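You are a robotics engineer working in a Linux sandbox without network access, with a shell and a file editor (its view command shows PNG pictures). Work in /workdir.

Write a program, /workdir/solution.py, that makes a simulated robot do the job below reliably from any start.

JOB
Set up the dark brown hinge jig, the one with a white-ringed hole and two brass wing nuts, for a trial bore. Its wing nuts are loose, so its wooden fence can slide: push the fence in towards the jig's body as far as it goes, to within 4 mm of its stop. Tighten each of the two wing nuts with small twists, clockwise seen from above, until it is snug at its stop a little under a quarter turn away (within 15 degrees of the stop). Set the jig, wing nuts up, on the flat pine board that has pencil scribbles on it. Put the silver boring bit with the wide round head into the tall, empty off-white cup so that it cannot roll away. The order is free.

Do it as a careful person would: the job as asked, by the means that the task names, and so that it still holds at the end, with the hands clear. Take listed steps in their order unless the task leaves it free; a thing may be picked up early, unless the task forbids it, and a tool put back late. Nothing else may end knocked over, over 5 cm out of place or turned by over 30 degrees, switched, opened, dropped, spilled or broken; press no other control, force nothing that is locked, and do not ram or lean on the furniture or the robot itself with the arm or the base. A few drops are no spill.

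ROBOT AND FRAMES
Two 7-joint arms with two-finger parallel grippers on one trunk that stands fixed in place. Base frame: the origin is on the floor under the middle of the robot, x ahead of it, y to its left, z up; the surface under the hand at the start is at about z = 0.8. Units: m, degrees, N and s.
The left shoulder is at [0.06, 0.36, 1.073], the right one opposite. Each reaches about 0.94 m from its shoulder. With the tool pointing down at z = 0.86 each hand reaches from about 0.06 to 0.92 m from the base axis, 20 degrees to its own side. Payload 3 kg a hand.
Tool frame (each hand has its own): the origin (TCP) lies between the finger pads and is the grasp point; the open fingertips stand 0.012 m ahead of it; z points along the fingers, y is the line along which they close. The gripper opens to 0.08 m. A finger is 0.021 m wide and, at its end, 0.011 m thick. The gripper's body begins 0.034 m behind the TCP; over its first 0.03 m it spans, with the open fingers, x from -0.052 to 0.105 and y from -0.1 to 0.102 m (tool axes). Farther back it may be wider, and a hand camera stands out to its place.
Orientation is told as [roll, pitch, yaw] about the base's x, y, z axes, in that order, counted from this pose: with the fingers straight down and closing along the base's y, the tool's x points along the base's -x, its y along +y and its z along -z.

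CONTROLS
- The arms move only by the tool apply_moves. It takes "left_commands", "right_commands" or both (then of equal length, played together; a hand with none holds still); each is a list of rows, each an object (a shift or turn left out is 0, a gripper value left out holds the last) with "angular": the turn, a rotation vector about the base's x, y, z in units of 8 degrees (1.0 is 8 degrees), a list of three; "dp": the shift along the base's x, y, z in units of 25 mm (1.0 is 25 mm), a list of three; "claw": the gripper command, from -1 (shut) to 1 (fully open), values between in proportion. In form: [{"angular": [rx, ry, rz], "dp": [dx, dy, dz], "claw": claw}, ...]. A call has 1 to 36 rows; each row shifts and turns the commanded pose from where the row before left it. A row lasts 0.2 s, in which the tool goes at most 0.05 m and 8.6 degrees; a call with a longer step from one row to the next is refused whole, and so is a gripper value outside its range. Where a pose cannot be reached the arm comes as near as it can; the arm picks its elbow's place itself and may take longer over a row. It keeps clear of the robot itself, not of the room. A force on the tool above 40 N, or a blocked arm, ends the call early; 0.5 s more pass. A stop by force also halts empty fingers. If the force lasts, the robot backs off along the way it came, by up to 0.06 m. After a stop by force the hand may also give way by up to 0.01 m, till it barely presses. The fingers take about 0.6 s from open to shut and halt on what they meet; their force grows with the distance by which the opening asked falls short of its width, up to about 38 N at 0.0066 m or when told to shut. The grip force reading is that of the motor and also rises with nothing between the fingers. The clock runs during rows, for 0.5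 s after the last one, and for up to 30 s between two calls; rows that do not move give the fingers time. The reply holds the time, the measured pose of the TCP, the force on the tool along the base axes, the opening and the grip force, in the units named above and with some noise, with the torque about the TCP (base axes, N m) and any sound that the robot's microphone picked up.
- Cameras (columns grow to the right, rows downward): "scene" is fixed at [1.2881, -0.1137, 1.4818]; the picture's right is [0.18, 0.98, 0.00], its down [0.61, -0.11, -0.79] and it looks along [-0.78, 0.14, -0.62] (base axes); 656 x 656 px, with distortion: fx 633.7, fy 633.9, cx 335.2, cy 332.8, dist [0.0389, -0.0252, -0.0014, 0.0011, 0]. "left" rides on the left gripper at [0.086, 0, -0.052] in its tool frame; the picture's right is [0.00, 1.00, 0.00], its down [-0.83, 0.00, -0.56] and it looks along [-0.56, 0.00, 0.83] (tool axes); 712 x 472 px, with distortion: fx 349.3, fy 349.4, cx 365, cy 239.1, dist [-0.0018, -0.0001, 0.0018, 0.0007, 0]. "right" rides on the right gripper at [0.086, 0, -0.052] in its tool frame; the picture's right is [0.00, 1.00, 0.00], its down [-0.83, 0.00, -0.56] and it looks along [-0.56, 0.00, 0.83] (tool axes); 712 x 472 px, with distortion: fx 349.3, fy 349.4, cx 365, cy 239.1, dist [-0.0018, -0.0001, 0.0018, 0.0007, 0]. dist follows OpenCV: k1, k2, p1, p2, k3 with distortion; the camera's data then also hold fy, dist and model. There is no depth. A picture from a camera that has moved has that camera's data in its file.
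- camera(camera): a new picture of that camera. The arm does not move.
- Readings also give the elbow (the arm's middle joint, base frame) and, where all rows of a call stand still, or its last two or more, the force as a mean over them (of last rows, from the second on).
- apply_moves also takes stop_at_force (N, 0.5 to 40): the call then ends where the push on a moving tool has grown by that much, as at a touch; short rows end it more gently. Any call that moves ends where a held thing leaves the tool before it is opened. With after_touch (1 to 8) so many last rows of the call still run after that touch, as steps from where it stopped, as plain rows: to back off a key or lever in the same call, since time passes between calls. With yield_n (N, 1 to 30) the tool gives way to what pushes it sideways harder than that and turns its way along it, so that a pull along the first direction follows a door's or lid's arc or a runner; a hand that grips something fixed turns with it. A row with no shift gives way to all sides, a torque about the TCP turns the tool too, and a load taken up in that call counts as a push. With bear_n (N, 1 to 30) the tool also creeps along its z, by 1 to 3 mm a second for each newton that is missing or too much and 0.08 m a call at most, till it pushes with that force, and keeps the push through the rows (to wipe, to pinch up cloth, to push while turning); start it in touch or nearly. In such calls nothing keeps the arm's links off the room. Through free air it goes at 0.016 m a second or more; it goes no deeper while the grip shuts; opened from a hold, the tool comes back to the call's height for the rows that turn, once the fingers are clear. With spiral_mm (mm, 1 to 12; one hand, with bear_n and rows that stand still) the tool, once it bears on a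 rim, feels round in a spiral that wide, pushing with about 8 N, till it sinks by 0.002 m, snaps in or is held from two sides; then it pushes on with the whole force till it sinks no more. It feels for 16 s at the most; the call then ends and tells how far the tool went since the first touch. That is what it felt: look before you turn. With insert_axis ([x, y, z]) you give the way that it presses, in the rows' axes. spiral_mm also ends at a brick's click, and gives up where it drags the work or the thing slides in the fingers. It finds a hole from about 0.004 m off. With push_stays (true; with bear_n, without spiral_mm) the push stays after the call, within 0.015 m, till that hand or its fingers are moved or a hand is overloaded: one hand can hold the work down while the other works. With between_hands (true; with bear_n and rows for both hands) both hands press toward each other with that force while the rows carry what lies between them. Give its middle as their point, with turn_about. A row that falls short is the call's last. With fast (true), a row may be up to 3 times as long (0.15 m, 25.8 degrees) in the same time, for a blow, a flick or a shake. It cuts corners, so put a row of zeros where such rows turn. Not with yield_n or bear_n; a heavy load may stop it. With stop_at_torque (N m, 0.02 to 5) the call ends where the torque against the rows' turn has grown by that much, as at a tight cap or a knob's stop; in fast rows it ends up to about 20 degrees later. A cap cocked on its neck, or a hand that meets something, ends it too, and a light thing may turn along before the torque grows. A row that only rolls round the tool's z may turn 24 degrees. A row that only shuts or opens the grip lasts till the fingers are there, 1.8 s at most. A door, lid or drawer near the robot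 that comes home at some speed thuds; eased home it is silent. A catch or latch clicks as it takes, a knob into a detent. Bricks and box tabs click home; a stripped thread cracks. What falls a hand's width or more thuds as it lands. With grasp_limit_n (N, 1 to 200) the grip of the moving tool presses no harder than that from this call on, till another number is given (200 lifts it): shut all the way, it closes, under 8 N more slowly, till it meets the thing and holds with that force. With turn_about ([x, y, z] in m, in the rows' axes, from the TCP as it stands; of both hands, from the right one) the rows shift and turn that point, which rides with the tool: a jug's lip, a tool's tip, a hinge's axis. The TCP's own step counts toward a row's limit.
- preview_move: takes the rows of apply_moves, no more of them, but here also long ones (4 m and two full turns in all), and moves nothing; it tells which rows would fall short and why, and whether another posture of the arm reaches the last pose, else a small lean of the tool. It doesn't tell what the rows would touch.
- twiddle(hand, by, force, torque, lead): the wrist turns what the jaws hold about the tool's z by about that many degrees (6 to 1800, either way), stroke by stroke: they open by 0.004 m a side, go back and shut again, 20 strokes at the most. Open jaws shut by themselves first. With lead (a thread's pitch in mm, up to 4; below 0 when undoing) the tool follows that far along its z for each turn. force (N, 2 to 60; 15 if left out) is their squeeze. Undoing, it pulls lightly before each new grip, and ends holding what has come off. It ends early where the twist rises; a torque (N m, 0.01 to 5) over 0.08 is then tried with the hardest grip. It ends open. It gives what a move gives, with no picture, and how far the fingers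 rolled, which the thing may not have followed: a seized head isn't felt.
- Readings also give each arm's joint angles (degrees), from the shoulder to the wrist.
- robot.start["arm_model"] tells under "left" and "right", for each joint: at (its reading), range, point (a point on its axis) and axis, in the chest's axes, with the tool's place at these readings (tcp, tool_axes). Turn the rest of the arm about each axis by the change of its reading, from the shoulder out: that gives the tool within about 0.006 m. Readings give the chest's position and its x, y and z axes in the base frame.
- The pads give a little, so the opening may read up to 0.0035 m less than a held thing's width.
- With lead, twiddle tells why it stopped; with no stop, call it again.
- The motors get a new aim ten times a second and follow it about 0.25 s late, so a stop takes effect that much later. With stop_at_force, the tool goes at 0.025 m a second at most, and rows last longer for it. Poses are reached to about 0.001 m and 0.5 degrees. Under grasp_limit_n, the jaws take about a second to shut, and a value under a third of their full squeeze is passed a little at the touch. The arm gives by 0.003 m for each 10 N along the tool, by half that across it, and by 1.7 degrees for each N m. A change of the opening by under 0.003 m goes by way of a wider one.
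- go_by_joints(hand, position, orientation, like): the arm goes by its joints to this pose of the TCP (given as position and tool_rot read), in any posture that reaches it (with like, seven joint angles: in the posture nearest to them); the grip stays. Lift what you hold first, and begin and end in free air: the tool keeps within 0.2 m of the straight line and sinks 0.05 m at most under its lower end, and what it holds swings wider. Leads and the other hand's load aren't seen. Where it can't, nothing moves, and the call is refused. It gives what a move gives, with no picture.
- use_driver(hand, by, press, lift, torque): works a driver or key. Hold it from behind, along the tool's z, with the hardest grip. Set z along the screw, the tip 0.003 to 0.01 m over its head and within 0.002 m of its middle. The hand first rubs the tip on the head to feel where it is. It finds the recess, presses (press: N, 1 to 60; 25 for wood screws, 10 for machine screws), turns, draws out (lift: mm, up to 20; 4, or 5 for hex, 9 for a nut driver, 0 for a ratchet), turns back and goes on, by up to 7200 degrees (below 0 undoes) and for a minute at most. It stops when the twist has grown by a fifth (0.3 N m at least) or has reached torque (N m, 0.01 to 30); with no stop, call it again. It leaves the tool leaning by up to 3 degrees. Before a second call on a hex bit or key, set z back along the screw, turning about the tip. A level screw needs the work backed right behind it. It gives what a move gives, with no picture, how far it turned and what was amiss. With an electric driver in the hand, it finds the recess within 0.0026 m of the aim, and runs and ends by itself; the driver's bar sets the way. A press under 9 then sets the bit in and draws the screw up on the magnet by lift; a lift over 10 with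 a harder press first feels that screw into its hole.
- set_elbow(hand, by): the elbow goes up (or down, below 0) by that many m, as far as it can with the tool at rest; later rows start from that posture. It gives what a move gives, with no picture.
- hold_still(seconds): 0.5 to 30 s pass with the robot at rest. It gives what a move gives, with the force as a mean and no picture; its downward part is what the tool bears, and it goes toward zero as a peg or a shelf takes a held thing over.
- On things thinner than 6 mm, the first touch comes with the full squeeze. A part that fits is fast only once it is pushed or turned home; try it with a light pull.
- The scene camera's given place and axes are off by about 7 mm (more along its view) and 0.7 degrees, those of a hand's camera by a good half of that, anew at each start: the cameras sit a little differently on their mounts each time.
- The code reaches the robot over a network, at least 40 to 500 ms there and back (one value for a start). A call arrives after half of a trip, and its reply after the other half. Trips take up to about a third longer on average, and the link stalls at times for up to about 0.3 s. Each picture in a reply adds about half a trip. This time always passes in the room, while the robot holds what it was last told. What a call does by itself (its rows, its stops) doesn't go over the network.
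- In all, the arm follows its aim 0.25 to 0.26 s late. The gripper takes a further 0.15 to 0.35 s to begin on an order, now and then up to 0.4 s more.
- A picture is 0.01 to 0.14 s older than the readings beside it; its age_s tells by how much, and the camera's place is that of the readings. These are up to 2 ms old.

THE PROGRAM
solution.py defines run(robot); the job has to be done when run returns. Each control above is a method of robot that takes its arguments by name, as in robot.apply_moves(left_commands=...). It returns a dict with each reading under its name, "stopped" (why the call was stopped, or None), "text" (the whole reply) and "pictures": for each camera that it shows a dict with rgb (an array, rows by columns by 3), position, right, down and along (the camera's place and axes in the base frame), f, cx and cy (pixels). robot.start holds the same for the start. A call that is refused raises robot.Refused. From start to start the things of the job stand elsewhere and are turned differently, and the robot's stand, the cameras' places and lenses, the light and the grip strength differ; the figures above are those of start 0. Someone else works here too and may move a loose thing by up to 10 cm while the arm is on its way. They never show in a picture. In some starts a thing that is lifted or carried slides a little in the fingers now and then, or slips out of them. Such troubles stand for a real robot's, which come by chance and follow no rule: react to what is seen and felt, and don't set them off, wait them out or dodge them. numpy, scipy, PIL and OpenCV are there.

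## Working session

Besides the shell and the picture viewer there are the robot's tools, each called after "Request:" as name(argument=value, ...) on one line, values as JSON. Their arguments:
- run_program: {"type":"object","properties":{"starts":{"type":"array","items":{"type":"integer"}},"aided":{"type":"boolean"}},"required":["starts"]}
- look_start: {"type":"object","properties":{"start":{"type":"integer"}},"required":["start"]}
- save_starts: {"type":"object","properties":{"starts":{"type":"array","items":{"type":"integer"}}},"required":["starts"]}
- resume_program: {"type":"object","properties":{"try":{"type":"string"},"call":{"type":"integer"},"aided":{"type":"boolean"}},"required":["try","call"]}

Start 0 reads:
time: 0.0
left_position: [0.4524, 0.2771, 1.1774]
left_tool_rot: [0.0, 0.0, 0.0]
left_ft_force: [-0.2, 0.1, 0.3]
left_ft_torque: [-0.01, 0.0, -0.01]
left_opening: 0.0799
left_finger_force: 0.0
left_joint angles: [4.4, -28.9, 6.1, 131.6, 3.0, 77.2, 9.1]
left_elbow: [-0.0213, 0.3567, 1.3884]
right_position: [0.559, -0.2012, 1.1308]
right_tool_rot: [0.0, 0.0, 0.0]
right_ft_force: [-0.4, 0.3, -0.4]
right_ft_torque: [0.04, -0.01, 0.02]
right_opening: 0.0797
right_finger_force: 0.1
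right_joint angles: [11.7, -6.3, 5.7, 117.0, 0.7, 69.3, 17.2]
right_elbow: [0.1027, -0.3449, 1.3971]
chest position: [-0.0001, -0.0, 1.0731]
chest axes: [[1.0, -0.0002, 0.0], [0.0002, 1.0, 0.0], [0.0, 0.0, 1.0]]
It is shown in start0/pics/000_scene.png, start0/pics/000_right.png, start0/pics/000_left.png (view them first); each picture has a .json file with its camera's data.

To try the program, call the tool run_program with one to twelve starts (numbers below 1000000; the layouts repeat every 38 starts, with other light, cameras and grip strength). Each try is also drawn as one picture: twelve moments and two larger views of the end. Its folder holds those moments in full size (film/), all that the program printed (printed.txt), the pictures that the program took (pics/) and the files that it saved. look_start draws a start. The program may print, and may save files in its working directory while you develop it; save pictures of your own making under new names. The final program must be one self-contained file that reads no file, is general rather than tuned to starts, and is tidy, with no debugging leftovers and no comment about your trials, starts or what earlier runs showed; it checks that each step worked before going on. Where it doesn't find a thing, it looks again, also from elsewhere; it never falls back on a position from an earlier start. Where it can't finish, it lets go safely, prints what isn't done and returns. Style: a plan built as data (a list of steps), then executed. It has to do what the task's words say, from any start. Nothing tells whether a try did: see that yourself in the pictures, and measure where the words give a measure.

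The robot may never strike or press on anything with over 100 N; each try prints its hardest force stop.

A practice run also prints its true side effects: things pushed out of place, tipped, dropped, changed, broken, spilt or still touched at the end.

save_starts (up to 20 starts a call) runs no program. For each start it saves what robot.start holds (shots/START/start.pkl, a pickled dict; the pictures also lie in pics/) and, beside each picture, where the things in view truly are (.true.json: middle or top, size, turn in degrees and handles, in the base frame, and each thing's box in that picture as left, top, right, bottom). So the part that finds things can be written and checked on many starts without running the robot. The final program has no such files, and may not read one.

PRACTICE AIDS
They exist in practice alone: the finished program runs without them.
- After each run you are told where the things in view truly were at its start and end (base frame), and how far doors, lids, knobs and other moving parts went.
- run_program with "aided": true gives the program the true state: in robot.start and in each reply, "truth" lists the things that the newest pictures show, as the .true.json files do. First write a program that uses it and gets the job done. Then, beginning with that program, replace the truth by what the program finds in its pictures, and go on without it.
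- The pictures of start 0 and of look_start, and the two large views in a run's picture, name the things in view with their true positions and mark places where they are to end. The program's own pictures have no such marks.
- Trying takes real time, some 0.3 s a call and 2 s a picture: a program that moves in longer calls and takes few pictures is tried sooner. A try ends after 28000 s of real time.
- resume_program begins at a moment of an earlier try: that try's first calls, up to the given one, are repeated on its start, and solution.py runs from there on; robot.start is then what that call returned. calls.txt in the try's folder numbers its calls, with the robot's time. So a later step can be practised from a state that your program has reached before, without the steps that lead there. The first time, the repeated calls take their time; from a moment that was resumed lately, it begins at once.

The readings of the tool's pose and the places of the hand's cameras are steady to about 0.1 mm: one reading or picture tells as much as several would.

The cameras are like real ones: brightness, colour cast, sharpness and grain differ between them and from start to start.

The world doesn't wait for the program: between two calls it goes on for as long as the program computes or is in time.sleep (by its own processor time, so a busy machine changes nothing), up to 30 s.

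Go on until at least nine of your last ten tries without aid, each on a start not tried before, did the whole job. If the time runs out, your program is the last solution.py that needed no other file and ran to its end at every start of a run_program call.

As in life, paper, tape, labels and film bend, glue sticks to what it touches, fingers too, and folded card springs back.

```bash
cd /workdir; ls -laR . | head -50; cat start0/pics/*.json; nproc; free -g; python3 -c "import sys,cv2,numpy,scipy;print(sys.version,cv2.__version__,numpy.__version__,scipy.__version__)"; pip list 2>/dev/null
```

```text
.:
total 16
drwxr-xr-x  4 agent agent 4096 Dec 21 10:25 .
drwxr-xr-x 22 root  root  4096 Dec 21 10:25 ..
drwxr-xr-x  2 agent agent 4096 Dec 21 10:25 pics
drwxr-xr-x  3 agent agent 4096 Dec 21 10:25 start0

./pics:
total 8
drwxr-xr-x 2 agent agent 4096 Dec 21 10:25 .
drwxr-xr-x 4 agent agent 4096 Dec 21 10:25 ..

./start0:
total 12
drwxr-xr-x 3 agent agent 4096 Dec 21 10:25 .
drwxr-xr-x 4 agent agent 4096 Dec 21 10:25 ..
drwxr-xr-x 2 agent agent 4096 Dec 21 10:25 pics

./start0/pics:
total 1696
drwxr-xr-x 2 agent agent   4096 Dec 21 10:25 .
drwxr-xr-x 3 agent agent   4096 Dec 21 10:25 ..
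-rw-r--r-- 1 agent agent    275 Jan  1  1970 000_left.json
-rw-r--r-- 1 agent agent 531461 Jan  1  1970 000_left.png
-rw-r--r-- 1 agent agent    277 Jan  1  1970 000_right.json
-rw-r--r-- 1 agent agent 573421 Jan  1  1970 000_right.png
-rw-r--r-- 1 agent agent    277 Jan  1  1970 000_scene.json
-rw-r--r-- 1 agent agent 607400 Jan  1  1970 000_scene.png
{"position": [0.366, 0.2767, 1.2302], "right": [0.0008, 1.0, -0.0006], "down": [0.8266, -0.0004, 0.5627], "along": [0.5627, -0.0009, -0.8266], "f": 349.3, "cx": 365.0, "cy": 239.1, "fy": 349.4, "dist": [-0.0018, -0.0001, 0.0018, 0.0007, 0], "model": "radial", "age_s": 0.119}{"position": [0.4733, -0.2019, 1.1828], "right": [0.0008, 1.0, -0.0003], "down": [0.8266, -0.0005, 0.5629], "along": [0.5629, -0.0007, -0.8266], "f": 349.3, "cx": 365.0, "cy": 239.1, "fy": 349.4, "dist": [-0.0018, -0.0001, 0.0018, 0.0007, 0], "model": "radial", "age_s": 0.112}{"position": [1.2881, -0.1137, 1.4818], "right": [0.1758, 0.9844, 0.0], "down": [0.6065, -0.1083, -0.7877], "along": [-0.7754, 0.1385, -0.6161], "f": 633.7, "cx": 335.2, "cy": 332.8, "fy": 633.9, "dist": [0.0389, -0.0252, -0.0014, 0.0011, 0], "model": "radial", "age_s": 0.119}2
               total        used        free      shared  buff/cache   available
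Mem:               3           0           3           0           0           3
Swap:              0           0           0
3.13.15 (main, Aug  5 2026, 12:25:43) [GCC 15.3.0] 4.12.0 2.3.5 1.16.1
```

View /workdir/start0/pics/000_scene.png

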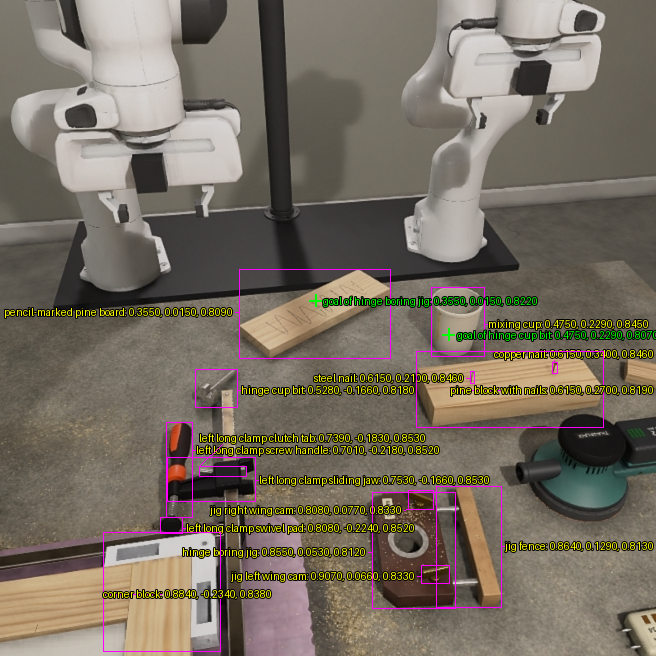

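View /workdir/start0/pics/000_right.png

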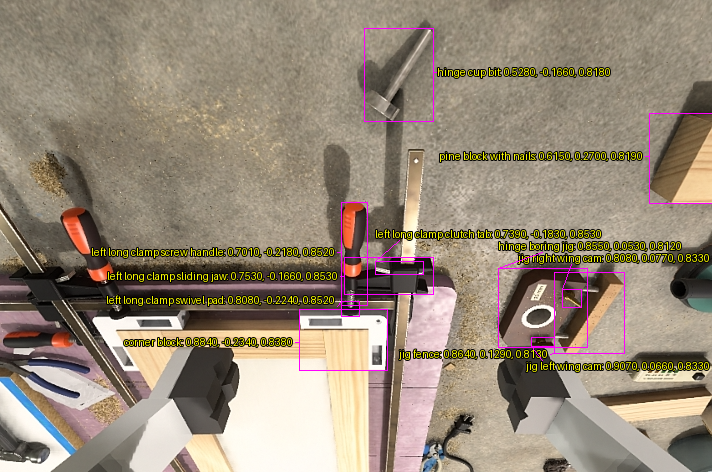

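View /workdir/start0/pics/000_left.png

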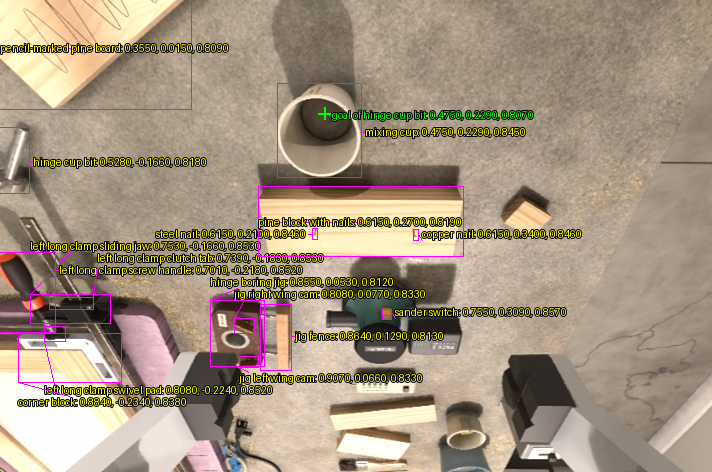

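Request:
save_starts(starts=[0,1,2,3,4,5,6,7,8,9,10,11,12,13,14,15,16,17,18,19])

```text
shots/0: start.pkl, pics/000_scene.true.json, pics/000_right.true.json, pics/000_left.true.json
shots/1: start.pkl, pics/000_scene.true.json, pics/000_right.true.json, pics/000_left.true.json
shots/2: start.pkl, pics/000_scene.true.json, pics/000_right.true.json, pics/000_left.true.json
shots/3: start.pkl, pics/000_scene.true.json, pics/000_right.true.json, pics/000_left.true.json
shots/4: start.pkl, pics/000_scene.true.json, pics/000_right.true.json, pics/000_left.true.json
shots/5: start.pkl, pics/000_scene.true.json, pics/000_right.true.json, pics/000_left.true.json
shots/6: start.pkl, pics/000_scene.true.json, pics/000_right.true.json, pics/000_left.true.json
shots/7: start.pkl, pics/000_scene.true.json, pics/000_right.true.json, pics/000_left.true.json
shots/8: start.pkl, pics/000_scene.true.json, pics/000_right.true.json, pics/000_left.true.json
shots/9: start.pkl, pics/000_scene.true.json, pics/000_right.true.json, pics/000_left.true.json
shots/10: start.pkl, pics/000_scene.true.json, pics/000_right.true.json, pics/000_left.true.json
shots/11: start.pkl, pics/000_scene.true.json, pics/000_right.true.json, pics/000_left.true.json
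shots/12: start.pkl, pics/000_scene.true.json, pics/000_right.true.json, pics/000_left.true.json
shots/13: start.pkl, pics/000_scene.true.json, pics/000_right.true.json, pics/000_left.true.json
shots/14: start.pkl, pics/000_scene.true.json, pics/000_right.true.json, pics/000_left.true.json
shots/15: start.pkl, pics/000_scene.true.json, pics/000_right.true.json, pics/000_left.true.json
shots/16: start.pkl, pics/000_scene.true.json, pics/000_right.true.json, pics/000_left.true.json
shots/17: start.pkl, pics/000_scene.true.json, pics/000_right.true.json, pics/000_left.true.json
shots/18: start.pkl, pics/000_scene.true.json, pics/000_right.true.json, pics/000_left.true.json
shots/19: start.pkl, pics/000_scene.true.json, pics/000_right.true.json, pics/000_left.true.json
```

```bash
cd /workdir; ls -la shots/0 shots/0/pics; cat shots/0/pics/000_scene.true.json; echo; python3 -c "
import pickle
s=pickle.load(open('shots/0/start.pkl','rb'))
for k,v in s.items():
    if k=='pictures':
        for c,p in v.items(): print(c,{a:(b if a!='rgb' else b.shape) for a,b in p.items()})
    else: print(k,':',v)
"
```

```text
shots/0:
total 3248
drwxr-xr-x  3 agent agent    4096 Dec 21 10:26 .
drwxr-xr-x 22 agent agent    4096 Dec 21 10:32 ..
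drwxr-xr-x  2 agent agent    4096 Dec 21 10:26 pics
-rw-r--r--  1 agent agent 3312351 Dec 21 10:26 start.pkl

shots/0/pics:
total 1632
drwxr-xr-x 2 agent agent   4096 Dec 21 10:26 .
drwxr-xr-x 3 agent agent   4096 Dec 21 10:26 ..
-rw-r--r-- 1 agent agent    275 Jan  1  1970 000_left.json
-rw-r--r-- 1 agent agent 500640 Jan  1  1970 000_left.png
-rw-r--r-- 1 agent agent   3174 Jan  1  1970 000_left.true.json
-rw-r--r-- 1 agent agent    277 Jan  1  1970 000_right.json
-rw-r--r-- 1 agent agent 547828 Jan  1  1970 000_right.png
-rw-r--r-- 1 agent agent   3041 Jan  1  1970 000_right.true.json
-rw-r--r-- 1 agent agent    277 Jan  1  1970 000_scene.json
-rw-r--r-- 1 agent agent 581774 Jan  1  1970 000_scene.png
-rw-r--r-- 1 agent agent   3158 Jan  1  1970 000_scene.true.json
{"time_s": 0.0, "things": [{"name": "jig fence", "centre": [0.864, 0.129, 0.813], "handles": [[0.864, 0.131, 0.82]], "moves": "slides", "axis": [0.11, 0.99, 0.0], "now": 0.02, "shut_open": [0.0, 0.02], "box": [436, 486, 501, 607]}, {"name": "jig right wing cam", "centre": [0.808, 0.077, 0.833], "handles": [[0.808, 0.077, 0.837]], "moves": "turns", "axis": [0.0, 0.0, 1.0], "pivot": [0.808, 0.077, 0.824], "now": 80.0, "shut_open": [0.0, 80.0], "box": [408, 490, 433, 509]}, {"name": "jig left wing cam", "centre": [0.907, 0.066, 0.833], "handles": [[0.907, 0.066, 0.837]], "moves": "turns", "axis": [0.0, 0.0, 1.0], "pivot": [0.907, 0.066, 0.824], "now": 80.0, "shut_open": [0.0, 80.0], "box": [421, 565, 449, 583]}, {"name": "hinge boring jig", "centre": [0.855, 0.053, 0.812], "size": [0.14, 0.078, 0.024], "yaw": 174.0, "tilt": 0, "foot_top_z": [0.8, 0.824], "box": [372, 492, 455, 608]}, {"name": "pencil-marked pine board", "centre": [0.355, 0.015, 0.809], "size": [0.28, 0.089, 0.019], "yaw": 121.0, "tilt": 0, "foot_top_z":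 [0.8, 0.819], "box": [239, 269, 390, 358]}, {"name": "hinge cup bit", "centre": [0.528, -0.166, 0.818], "size": [0.088, 0.035, 0.037], "yaw": 145.0, "tilt": 0, "foot_top_z": [0.8, 0.837], "box": [195, 369, 237, 407]}, {"name": "mixing cup", "centre": [0.475, 0.229, 0.845], "size": [0.08, 0.078, 0.09], "yaw": -168.0, "tilt": 0, "foot_top_z": [0.8, 0.89], "box": [431, 287, 484, 356]}, {"name": "left long clamp screw handle", "centre": [0.701, -0.218, 0.852], "handles": [[0.682, -0.217, 0.852]], "moves": "turns", "axis": [1.0, -0.06, 0.0], "pivot": [0.692, -0.217, 0.852], "now": 0.0, "shut_open": [-3888.0, 216.0], "box": [166, 422, 192, 517]}, {"name": "left long clamp clutch tab", "centre": [0.739, -0.183, 0.853], "moves": "turns", "axis": [0.0, 0.0, 1.0], "pivot": [0.742, -0.141, 0.853], "now": -0.0, "shut_open": [0.0, 9.0], "box": [199, 466, 246, 476]}, {"name": "left long clamp sliding jaw", "centre": [0.753, -0.166, 0.853], "handles": [[0.752, -0.153, 0.865]], "moves": "slides", "axis": [-1.0, 0.01, 0.0], "now": 0.8765, "shut_open": [0.068, 1.0], "box": [167, 457, 255, 501]}, {"name": "left long clamp swivel pad", "centre": [0.808, -0.224, 0.852], "moves": "slides", "axis": [1.0, -0.06, 0.0], "now": 0.0, "shut_open": [-0.027, 0.002], "box": [160, 517, 182, 533]}, {"name": "copper nail", "centre": [0.615, 0.34, 0.846], "moves": "slides", "axis": [0.0, 0.0, -1.0], "now": 0.0, "shut_open": [-0.012, 0.02], "box": [552, 362, 557, 373]}, {"name": "steel nail", "centre": [0.615, 0.21, 0.846], "moves": "slides", "axis": [0.0, 0.0, -1.0], "now": 0.0, "shut_open": [-0.012, 0.02], "box": [470, 371, 474, 383]}, {"name": "pine block with nails", "centre": [0.615, 0.27, 0.819], "size": [0.26, 0.089, 0.038], "yaw": -90.0, "tilt": 0, "foot_top_z": [0.8, 0.838], "box": [416, 351, 603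, 427]}, {"name": "corner block", "centre": [0.884, -0.234, 0.838], "size": [0.12, 0.12, 0.026], "yaw": -90.0, "tilt": 0, "foot_top_z": [0.825, 0.851], "box": [103, 532, 220, 651]}, {"name": "sander switch", "centre": [0.755, 0.309, 0.857], "moves": "slides", "axis": [0.0, -1.0, 0.0], "now": 0.0, "shut_open": [0.0, 0.016]}]}
stopped : None
text : time: 0.0
left_position: [0.4524, 0.2771, 1.1774]
left_tool_rot: [0.0, 0.0, 0.0]
left_ft_force: [-0.2, 0.1, 0.3]
left_ft_torque: [-0.01, 0.0, -0.01]
left_opening: 0.0799
left_finger_force: 0.0
left_joint angles: [4.4, -28.9, 6.1, 131.6, 3.0, 77.2, 9.1]
left_elbow: [-0.0213, 0.3567, 1.3884]
right_position: [0.559, -0.2012, 1.1308]
right_tool_rot: [0.0, 0.0, 0.0]
right_ft_force: [-0.4, 0.3, -0.4]
right_ft_torque: [0.04, -0.01, 0.02]
right_opening: 0.0797
right_finger_force: 0.1
right_joint angles: [11.7, -6.3, 5.7, 117.0, 0.7, 69.3, 17.2]
right_elbow: [0.1027, -0.3449, 1.3971]
chest position: [-0.0001, -0.0, 1.0731]
chest axes: [[1.0, -0.0002, 0.0], [0.0002, 1.0, 0.0], [0.0, 0.0, 1.0]]
time : 0.0
left_position : [0.4524, 0.2771, 1.1774]
left_tool_rot : [0.0, 0.0, 0.0]
left_ft_force : [-0.2, 0.1, 0.3]
left_ft_torque : [-0.01, 0.0, -0.01]
left_opening : 0.0799
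left_finger_force : 0.0
left_joint angles : [4.4, -28.9, 6.1, 131.6, 3.0, 77.2, 9.1]
left_elbow : [-0.0213, 0.3567, 1.3884]
right_position : [0.559, -0.2012, 1.1308]
right_tool_rot : [0.0, 0.0, 0.0]
right_ft_force : [-0.4, 0.3, -0.4]
right_ft_torque : [0.04, -0.01, 0.02]
right_opening : 0.0797
right_finger_force : 0.1
right_joint angles : [11.7, -6.3, 5.7, 117.0, 0.7, 69.3, 17.2]
right_elbow : [0.1027, -0.3449, 1.3971]
chest position : [-0.0001, -0.0, 1.0731]
chest axes : [[1.0, -0.0002, 0.0], [0.0002, 1.0, 0.0], [0.0, 0.0, 1.0]]
scene {'position': array([ 1.2881, -0.1137,  1.4818]), 'right': array([0.1758, 0.9844, 0.    ]), 'down': array([ 0.6065, -0.1083, -0.7877]), 'along': array([-0.7754,  0.1385, -0.6161]), 'f': 633.7, 'cx': 335.2, 'cy': 332.8, 'fy': 633.9, 'dist': array([ 0.0389, -0.0252, -0.0014,  0.0011,  0.    ]), 'model': 'radial', 'age_s': 0.119, 'rgb': (656, 656, 3)}
right {'position': array([ 0.4733, -0.2019,  1.1828]), 'right': array([ 8.e-04,  1.e+00, -3.e-04]), 'down': array([ 8.266e-01, -5.000e-04,  5.629e-01]), 'along': array([ 5.629e-01, -7.000e-04, -8.266e-01]), 'f': 349.3, 'cx': 365.0, 'cy': 239.1, 'fy': 349.4, 'dist': array([-0.0018, -0.0001,  0.0018,  0.0007,  0.    ]), 'model': 'radial', 'age_s': 0.112, 'rgb': (472, 712, 3)}
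left {'position': array([0.366 , 0.2767, 1.2302]), 'right': array([ 8.e-04,  1.e+00, -6.e-04]), 'down': array([ 8.266e-01, -4.000e-04,  5.627e-01]), 'along': array([ 0.5627, -0.0009, -0.8266]), 'f': 349.3, 'cx': 365.0, 'cy': 239.1, 'fy': 349.4, 'dist': array([-0.0018, -0.0001,  0.0018,  0.0007,  0.    ]), 'model': 'radial', 'age_s': 0.119, 'rgb': (472, 712, 3)}
arm_model : {'left': {'at': [4.4, -28.93, 6.13, 131.59, 3.04, 77.22, 9.09], 'range': [[-164.0, 164.0], [-99.0, 99.0], [-164.0, 164.0], [6.0, 174.0], [-164.0, 164.0], [-33.0, 179.0], [-209.0, 119.0]], 'point': [[0.06, 0.36, 0.0], [0.06, 0.36, 0.0], [-0.0924, 0.3717, 0.2766], [-0.0215, 0.3574, 0.3163], [0.3656, 0.291, 0.3116], [0.3656, 0.291, 0.3116], [0.4525, 0.2771, 0.2046]], 'axis': [[0.0, 0.0, -1.0], [0.0767, 0.9971, 0.0], [0.4823, -0.0371, -0.8752], [0.1695, 0.9842, 0.0517], [-0.9629, 0.1542, 0.2213], [0.1581, 0.9874, -0.0001], [0.0, 0.0001, 1.0]], 'slides': [False, False, False, False, False, False, False], 'tcp': [0.4525, 0.2771, 0.1046], 'tool_axes': [[-1.0, 0.0002, 0.0], [0.0002, 1.0, -0.0001], [0.0, -0.0001, -1.0]]}, 'right': {'at': [11.73, -6.33, 5.68, 116.97, 0.67, 69.32, 17.15], 'range': [[-164.0, 164.0], [-99.0, 99.0], [-164.0, 164.0], [6.0, 174.0], [-164.0, 164.0], [-33.0, 179.0], [-209.0, 119.0]], 'point': [[0.06, -0.36, 0.0], [0.06, -0.36, 0.0], [0.0259, -0.3671, 0.3141], [0.1041, -0.3425, 0.3231], [0.475, -0.2271, 0.2647], [0.475, -0.2271, 0.2647], [0.5591, -0.2011, 0.1578]], 'axis': [[0.0, 0.0, 1.0], [-0.2033, 0.9791, 0.0], [-0.1079, -0.0224, 0.9939], [-0.2987, 0.9543, -0.0109], [0.894, 0.2758, -0.353], [-0.2948, 0.9556, 0.0], [0.0001, 0.0001, -1.0]], 'slides': [False, False, False, False, False, False, False], 'tcp': [0.5591, -0.2011, 0.0578], 'tool_axes': [[-1.0, 0.0002, -0.0001], [0.0002, 1.0,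 0.0001], [0.0001, 0.0001, -1.0]]}}
```

Request:
save_starts(starts=[20,21,22,23,24,25,26,27,28,29,30,31,32,33,34,35,36,37,38,39])

```text
shots/20: start.pkl, pics/000_scene.true.json, pics/000_right.true.json, pics/000_left.true.json
shots/21: start.pkl, pics/000_scene.true.json, pics/000_right.true.json, pics/000_left.true.json
shots/22: start.pkl, pics/000_scene.true.json, pics/000_right.true.json, pics/000_left.true.json
shots/23: start.pkl, pics/000_scene.true.json, pics/000_right.true.json, pics/000_left.true.json
shots/24: start.pkl, pics/000_scene.true.json, pics/000_right.true.json, pics/000_left.true.json
shots/25: start.pkl, pics/000_scene.true.json, pics/000_right.true.json, pics/000_left.true.json
shots/26: start.pkl, pics/000_scene.true.json, pics/000_right.true.json, pics/000_left.true.json
shots/27: start.pkl, pics/000_scene.true.json, pics/000_right.true.json, pics/000_left.true.json
shots/28: start.pkl, pics/000_scene.true.json, pics/000_right.true.json, pics/000_left.true.json
shots/29: start.pkl, pics/000_scene.true.json, pics/000_right.true.json, pics/000_left.true.json
shots/30: start.pkl, pics/000_scene.true.json, pics/000_right.true.json, pics/000_left.true.json
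shots/31: start.pkl, pics/000_scene.true.json, pics/000_right.true.json, pics/000_left.true.json
shots/32: start.pkl, pics/000_scene.true.json, pics/000_right.true.json, pics/000_left.true.json
shots/33: start.pkl, pics/000_scene.true.json, pics/000_right.true.json, pics/000_left.true.json
shots/34: start.pkl, pics/000_scene.true.json, pics/000_right.true.json, pics/000_left.true.json
shots/35: start.pkl, pics/000_scene.true.json, pics/000_right.true.json, pics/000_left.true.json
shots/36: start.pkl, pics/000_scene.true.json, pics/000_right.true.json, pics/000_left.true.json
shots/37: start.pkl, pics/000_scene.true.json, pics/000_right.true.json, pics/000_left.true.json
shots/38: start.pkl, pics/000_scene.true.json, pics/000_right.true.json, pics/000_left.true.json
shots/39: start.pkl, pics/000_scene.true.json, pics/000_right.true.json, pics/000_left.true.json
```

```bash
cd /workdir; mkdir -p dev; cat > dev/summ.py <<'E'
import json,pickle,sys,os
for s in sorted(map(int,os.listdir('shots'))):
    T={}
    vis={}
    for c in ['scene','left','right']:
        for t in json.load(open(f'shots/{s}/pics/000_{c}.true.json'))['things']:
            T[t['name']]=t
            if 'box' in t: vis.setdefault(t['name'],[]).append(c[0])
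    st=pickle.load(open(f'shots/{s}/start.pkl','rb'))
    o=f'{s:2d} '
    for n,a in [('hinge boring jig','jig'),('pencil-marked pine board','brd'),('hinge cup bit','bit'),('mixing cup','cup')]:
        t=T.get(n)
        o+=f"{a} {t['centre']} y{t['yaw']:.0f} {''.join(vis.get(n,[]))} | " if t else f'{a} ? | '
    o+=f"f{T.get('jig fence',{}).get('now')} {T.get('jig left wing cam',{}).get('now')} {T.get('jig right wing cam',{}).get('now')}"
    print(o)
E
python3 dev/summ.py
```

```text
 0 jig [0.855, 0.053, 0.812] y174 slr | brd [0.355, 0.015, 0.809] y121 sl | bit [0.528, -0.166, 0.818] y145 slr | cup [0.475, 0.229, 0.845] y-168 sl | f0.02 80.0 80.0
 1 jig [0.725, 0.123, 0.812] y129 slr | brd [0.49, 0.054, 0.809] y112 slr | bit [0.258, -0.237, 0.818] y-9 s | cup [0.391, 0.337, 0.845] y44 s | f0.02 80.0 80.0
 2 jig [0.887, 0.1, 0.812] y-175 slr | brd [0.326, -0.066, 0.809] y-87 s | bit [0.402, -0.284, 0.818] y105 s | cup [0.427, 0.435, 0.845] y105 sl | f0.02 80.0 80.0
 3 jig [0.849, 0.044, 0.812] y112 slr | brd [0.408, -0.137, 0.809] y154 slr | bit [0.469, -0.291, 0.818] y37 s | cup [0.494, 0.518, 0.845] y48 sl | f0.02 80.0 80.0
 4 jig [0.642, 0.02, 0.812] y-136 slr | brd [0.398, -0.091, 0.809] y171 slr | bit [0.338, -0.398, 0.818] y-49 s | cup [0.503, 0.412, 0.845] y-155 sl | f0.02 80.0 80.0
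 5 jig [0.712, 0.135, 0.812] y7 slr | brd [0.487, 0.004, 0.809] y-173 slr | bit [0.49, -0.362, 0.818] y32 sr | cup [0.288, 0.265, 0.845] y-124 s | f0.02 80.0 80.0
 6 jig [0.673, -0.254, 0.812] y-162 slr | brd [0.438, 0.047, 0.809] y-83 sr | bit [0.497, -0.361, 0.818] y-104 sr | cup [0.313, 0.205, 0.845] y169 s | f0.02 80.0 80.0
 7 jig [0.925, 0.05, 0.812] y-87 slr | brd [0.456, -0.122, 0.809] y20 slr | bit [0.331, -0.406, 0.818] y-117 s | cup [0.377, 0.265, 0.845] y37 s | f0.02 80.0 80.0
 8 jig [0.708, 0.147, 0.812] y73 slr | brd [0.358, 0.019, 0.809] y117 slr | bit [0.297, -0.343, 0.818] y-122 s | cup [0.506, 0.23, 0.845] y81 slr | f0.02 80.0 80.0
 9 jig [0.837, -0.012, 0.812] y-10 slr | brd [0.352, 0.017, 0.809] y-22 slr | bit [0.438, -0.235, 0.818] y129 sr | cup [0.383, 0.375, 0.845] y75 sl | f0.02 80.0 80.0
10 jig [0.905, 0.257, 0.812] y16 slr | brd [0.394, 0.153, 0.809] y-158 slr | bit [0.389, -0.039, 0.818] y-177 sl | cup [0.444, 0.329, 0.845] y39 sl | f0.02 80.0 80.0
11 jig [0.701, -0.039, 0.812] y-88 slr | brd [0.412, -0.155, 0.809] y-14 slr | bit [0.364, -0.388, 0.818] y-11 s | cup [0.382, 0.356, 0.845] y12 s | f0.02 80.0 80.0
12 jig [0.817, 0.083, 0.812] y14 slr | brd [0.377, -0.197, 0.809] y85 sl | bit [0.347, -0.467, 0.818] y-13 s | cup [0.32, 0.441, 0.845] y-95 s | f0.02 80.0 80.0
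13 jig [0.915, 0.25, 0.812] y-130 slr | brd [0.487, 0.012, 0.809] y-9 slr | bit [0.426, -0.357, 0.818] y89 sr | cup [0.414, 0.222, 0.845] y6 sr | f0.02 80.0 80.0
14 jig [0.855, 0.098, 0.812] y165 slr | brd [0.404, 0.03, 0.809] y-82 slr | bit [0.466, -0.373, 0.818] y139 sr | cup [0.321, 0.299, 0.845] y176 s | f0.02 80.0 80.0
15 jig [0.898, 0.131, 0.812] y-163 slr | brd [0.456, -0.005, 0.809] y-168 slr | bit [0.292, -0.161, 0.818] y74 s | cup [0.315, 0.399, 0.845] y-147 s | f0.02 80.0 80.0
16 jig [0.868, 0.048, 0.812] y-82 slr | brd [0.426, -0.049, 0.809] y-138 slr | bit [0.336, -0.241, 0.818] y-47 s | cup [0.298, 0.358, 0.845] y71 s | f0.02 80.0 80.0
17 jig [0.927, 0.268, 0.812] y-153 slr | brd [0.462, 0.133, 0.809] y54 slr | bit [0.373, -0.226, 0.818] y-42 s | cup [0.411, 0.455, 0.845] y138 sl | f0.02 80.0 80.0
18 jig [0.733, -0.186, 0.812] y-127 slr | brd [0.379, -0.139, 0.809] y-76 slr | bit [0.521, -0.292, 0.818] y-175 slr | cup [0.392, 0.286, 0.845] y106 sl | f0.02 80.0 80.0
19 jig [0.769, 0.049, 0.812] y-144 slr | brd [0.437, -0.063, 0.809] y81 slr | bit [0.292, -0.475, 0.818] y-170 s | cup [0.435, 0.452, 0.845] y26 s | f0.02 80.0 80.0
20 jig [0.913, -0.23, 0.812] y2 slr | brd [0.355, -0.171, 0.809] y-180 slr | bit [0.351, -0.696, 0.818] y-117 sr | cup [0.401, 0.096, 0.845] y8 s | f0.02 80.0 80.0
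21 jig [0.685, -0.041, 0.812] y-118 slr | brd [0.389, 0.131, 0.809] y-163 sl | bit [0.334, -0.486, 0.818] y-69 s | cup [0.398, 0.445, 0.845] y38 s | f0.02 80.0 80.0
22 jig [0.637, 0.054, 0.812] y-172 slr | brd [0.449, -0.155, 0.809] y-29 sr | bit [0.435, -0.403, 0.818] y-130 sr | cup [0.397, 0.189, 0.845] y-9 sr | f0.02 80.0 80.0
23 jig [0.779, 0.043, 0.812] y94 slr | brd [0.497, -0.059, 0.809] y-90 slr | bit [0.33, -0.107, 0.818] y-93 s | cup [0.354, 0.436, 0.845] y149 s | f0.02 80.0 80.0
24 jig [0.693, -0.163, 0.812] y-159 slr | brd [0.518, -0.156, 0.809] y-75 slr | bit [0.325, -0.206, 0.818] y11 sr | cup [0.497, 0.262, 0.845] y-115 sl | f0.02 80.0 80.0
25 jig [0.724, 0.087, 0.812] y160 slr | brd [0.367, -0.077, 0.809] y52 sr | bit [0.367, -0.484, 0.818] y-89 s | cup [0.415, 0.483, 0.845] y-111 s | f0.02 80.0 80.0
26 jig [0.796, -0.032, 0.812] y88 slr | brd [0.356, -0.042, 0.809] y-114 sl | bit [0.327, -0.518, 0.818] y-167 s | cup [0.402, 0.323, 0.845] y-31 s | f0.02 80.0 80.0
27 jig [0.867, 0.299, 0.812] y172 slr | brd [0.425, -0.013, 0.809] y-97 s | bit [0.258, -0.173, 0.818] y-38 s | cup [0.367, 0.574, 0.845] y-65 sl | f0.02 80.0 80.0
28 jig [0.772, -0.103, 0.812] y139 slr | brd [0.459, -0.296, 0.809] y-6 sr | bit [0.256, -0.652, 0.818] y-128 s | cup [0.344, -0.127, 0.845] y105 sr | f0.02 80.0 80.0
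29 jig [0.892, 0.047, 0.812] y-62 slr | brd [0.446, 0.088, 0.809] y-85 slr | bit [0.252, -0.234, 0.818] y63 s | cup [0.379, 0.4, 0.845] y-8 s | f0.02 80.0 80.0
30 jig [0.688, 0.072, 0.812] y-107 slr | brd [0.364, -0.105, 0.809] y108 s | bit [0.507, -0.072, 0.818] y118 slr | cup [0.317, 0.464, 0.845] y65 s | f0.02 80.0 80.0
31 jig [0.852, 0.079, 0.812] y-176 slr | brd [0.325, -0.013, 0.809] y26 sl | bit [0.388, -0.229, 0.818] y-73 s | cup [0.261, 0.232, 0.845] y69 s | f0.02 80.0 80.0
32 jig [0.76, -0.162, 0.812] y-132 slr | brd [0.566, 0.037, 0.809] y-82 slr | bit [0.609, -0.201, 0.818] y163 slr | cup [0.41, 0.197, 0.845] y-168 sl | f0.02 80.0 80.0
33 jig [0.915, 0.233, 0.812] y175 slr | brd [0.388, -0.065, 0.809] y146 sr | bit [0.378, -0.364, 0.818] y35 sr | cup [0.388, 0.618, 0.845] y139 sl | f0.02 80.0 80.0
34 jig [0.715, -0.089, 0.812] y142 slr | brd [0.317, 0.073, 0.809] y-63 slr | bit [0.446, -0.351, 0.818] y147 sr | cup [0.304, 0.279, 0.845] y0 s | f0.02 80.0 80.0
35 jig [0.93, 0.323, 0.812] y0 slr | brd [0.464, 0.145, 0.809] y180 slr | bit [0.443, -0.149, 0.818] y130 s | cup [0.453, 0.484, 0.845] y-25 sl | f0.02 80.0 80.0
36 jig [0.808, 0.109, 0.812] y31 slr | brd [0.504, -0.105, 0.809] y110 slr | bit [0.366, -0.132, 0.818] y117 s | cup [0.375, 0.39, 0.845] y-150 s | f0.02 80.0 80.0
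37 jig [0.844, 0.181, 0.812] y59 slr | brd [0.437, 0.177, 0.809] y-99 sl | bit [0.341, -0.27, 0.818] y-71 s | cup [0.289, 0.296, 0.845] y7 s | f0.02 80.0 80.0
38 jig [0.855, 0.053, 0.812] y174 slr | brd [0.355, 0.015, 0.809] y121 slr | bit [0.528, -0.166, 0.818] y145 slr | cup [0.475, 0.229, 0.845] y-168 slr | f0.02 80.0 80.0
39 jig [0.725, 0.123, 0.812] y129 slr | brd [0.49, 0.054, 0.809] y112 slr | bit [0.258, -0.237, 0.818] y-9 s | cup [0.391, 0.337, 0.845] y44 s | f0.02 80.0 80.0
```

```bash
cd /workdir; cat > dev/mont.py <<'E'
import sys,cv2,numpy as np
def mont(files,out,cols=3,scale=1.0,labels=None):
    ims=[cv2.imread(f) if isinstance(f,str) else f for f in files]
    ims=[cv2.resize(i,None,fx=scale,fy=scale,interpolation=cv2.INTER_AREA if scale<1 else cv2.INTER_CUBIC) for i in ims]
    h=max(i.shape[0] for i in ims);w=max(i.shape[1] for i in ims)
    rows=(len(ims)+cols-1)//cols
    M=np.zeros((rows*h,cols*w,3),np.uint8)
    for k,i in enumerate(ims):
        r,c=divmod(k,cols)
        M[r*h:r*h+i.shape[0],c*w:c*w+i.shape[1]]=i
        if labels: cv2.putText(M,str(labels[k]),(c*w+4,r*h+18),0,0.6,(0,255,255),2)
    cv2.imwrite(out,M)
if __name__=='__main__':
    mont(sys.argv[4:],sys.argv[1],int(sys.argv[2]),float(sys.argv[3]),labels=[f.split('/')[-1][:-4] for f in sys.argv[4:]])
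E
python3 -c "
import sys;sys.path.insert(0,'dev')
from mont import mont
for k in range(4):
    ss=list(range(k*9+1,k*9+10))
    mont([f'shots/{s}/pics/000_scene.png' for s in ss],f'dev/m{k}.png',3,0.9,ss)
"
```

```text
(no output)
```

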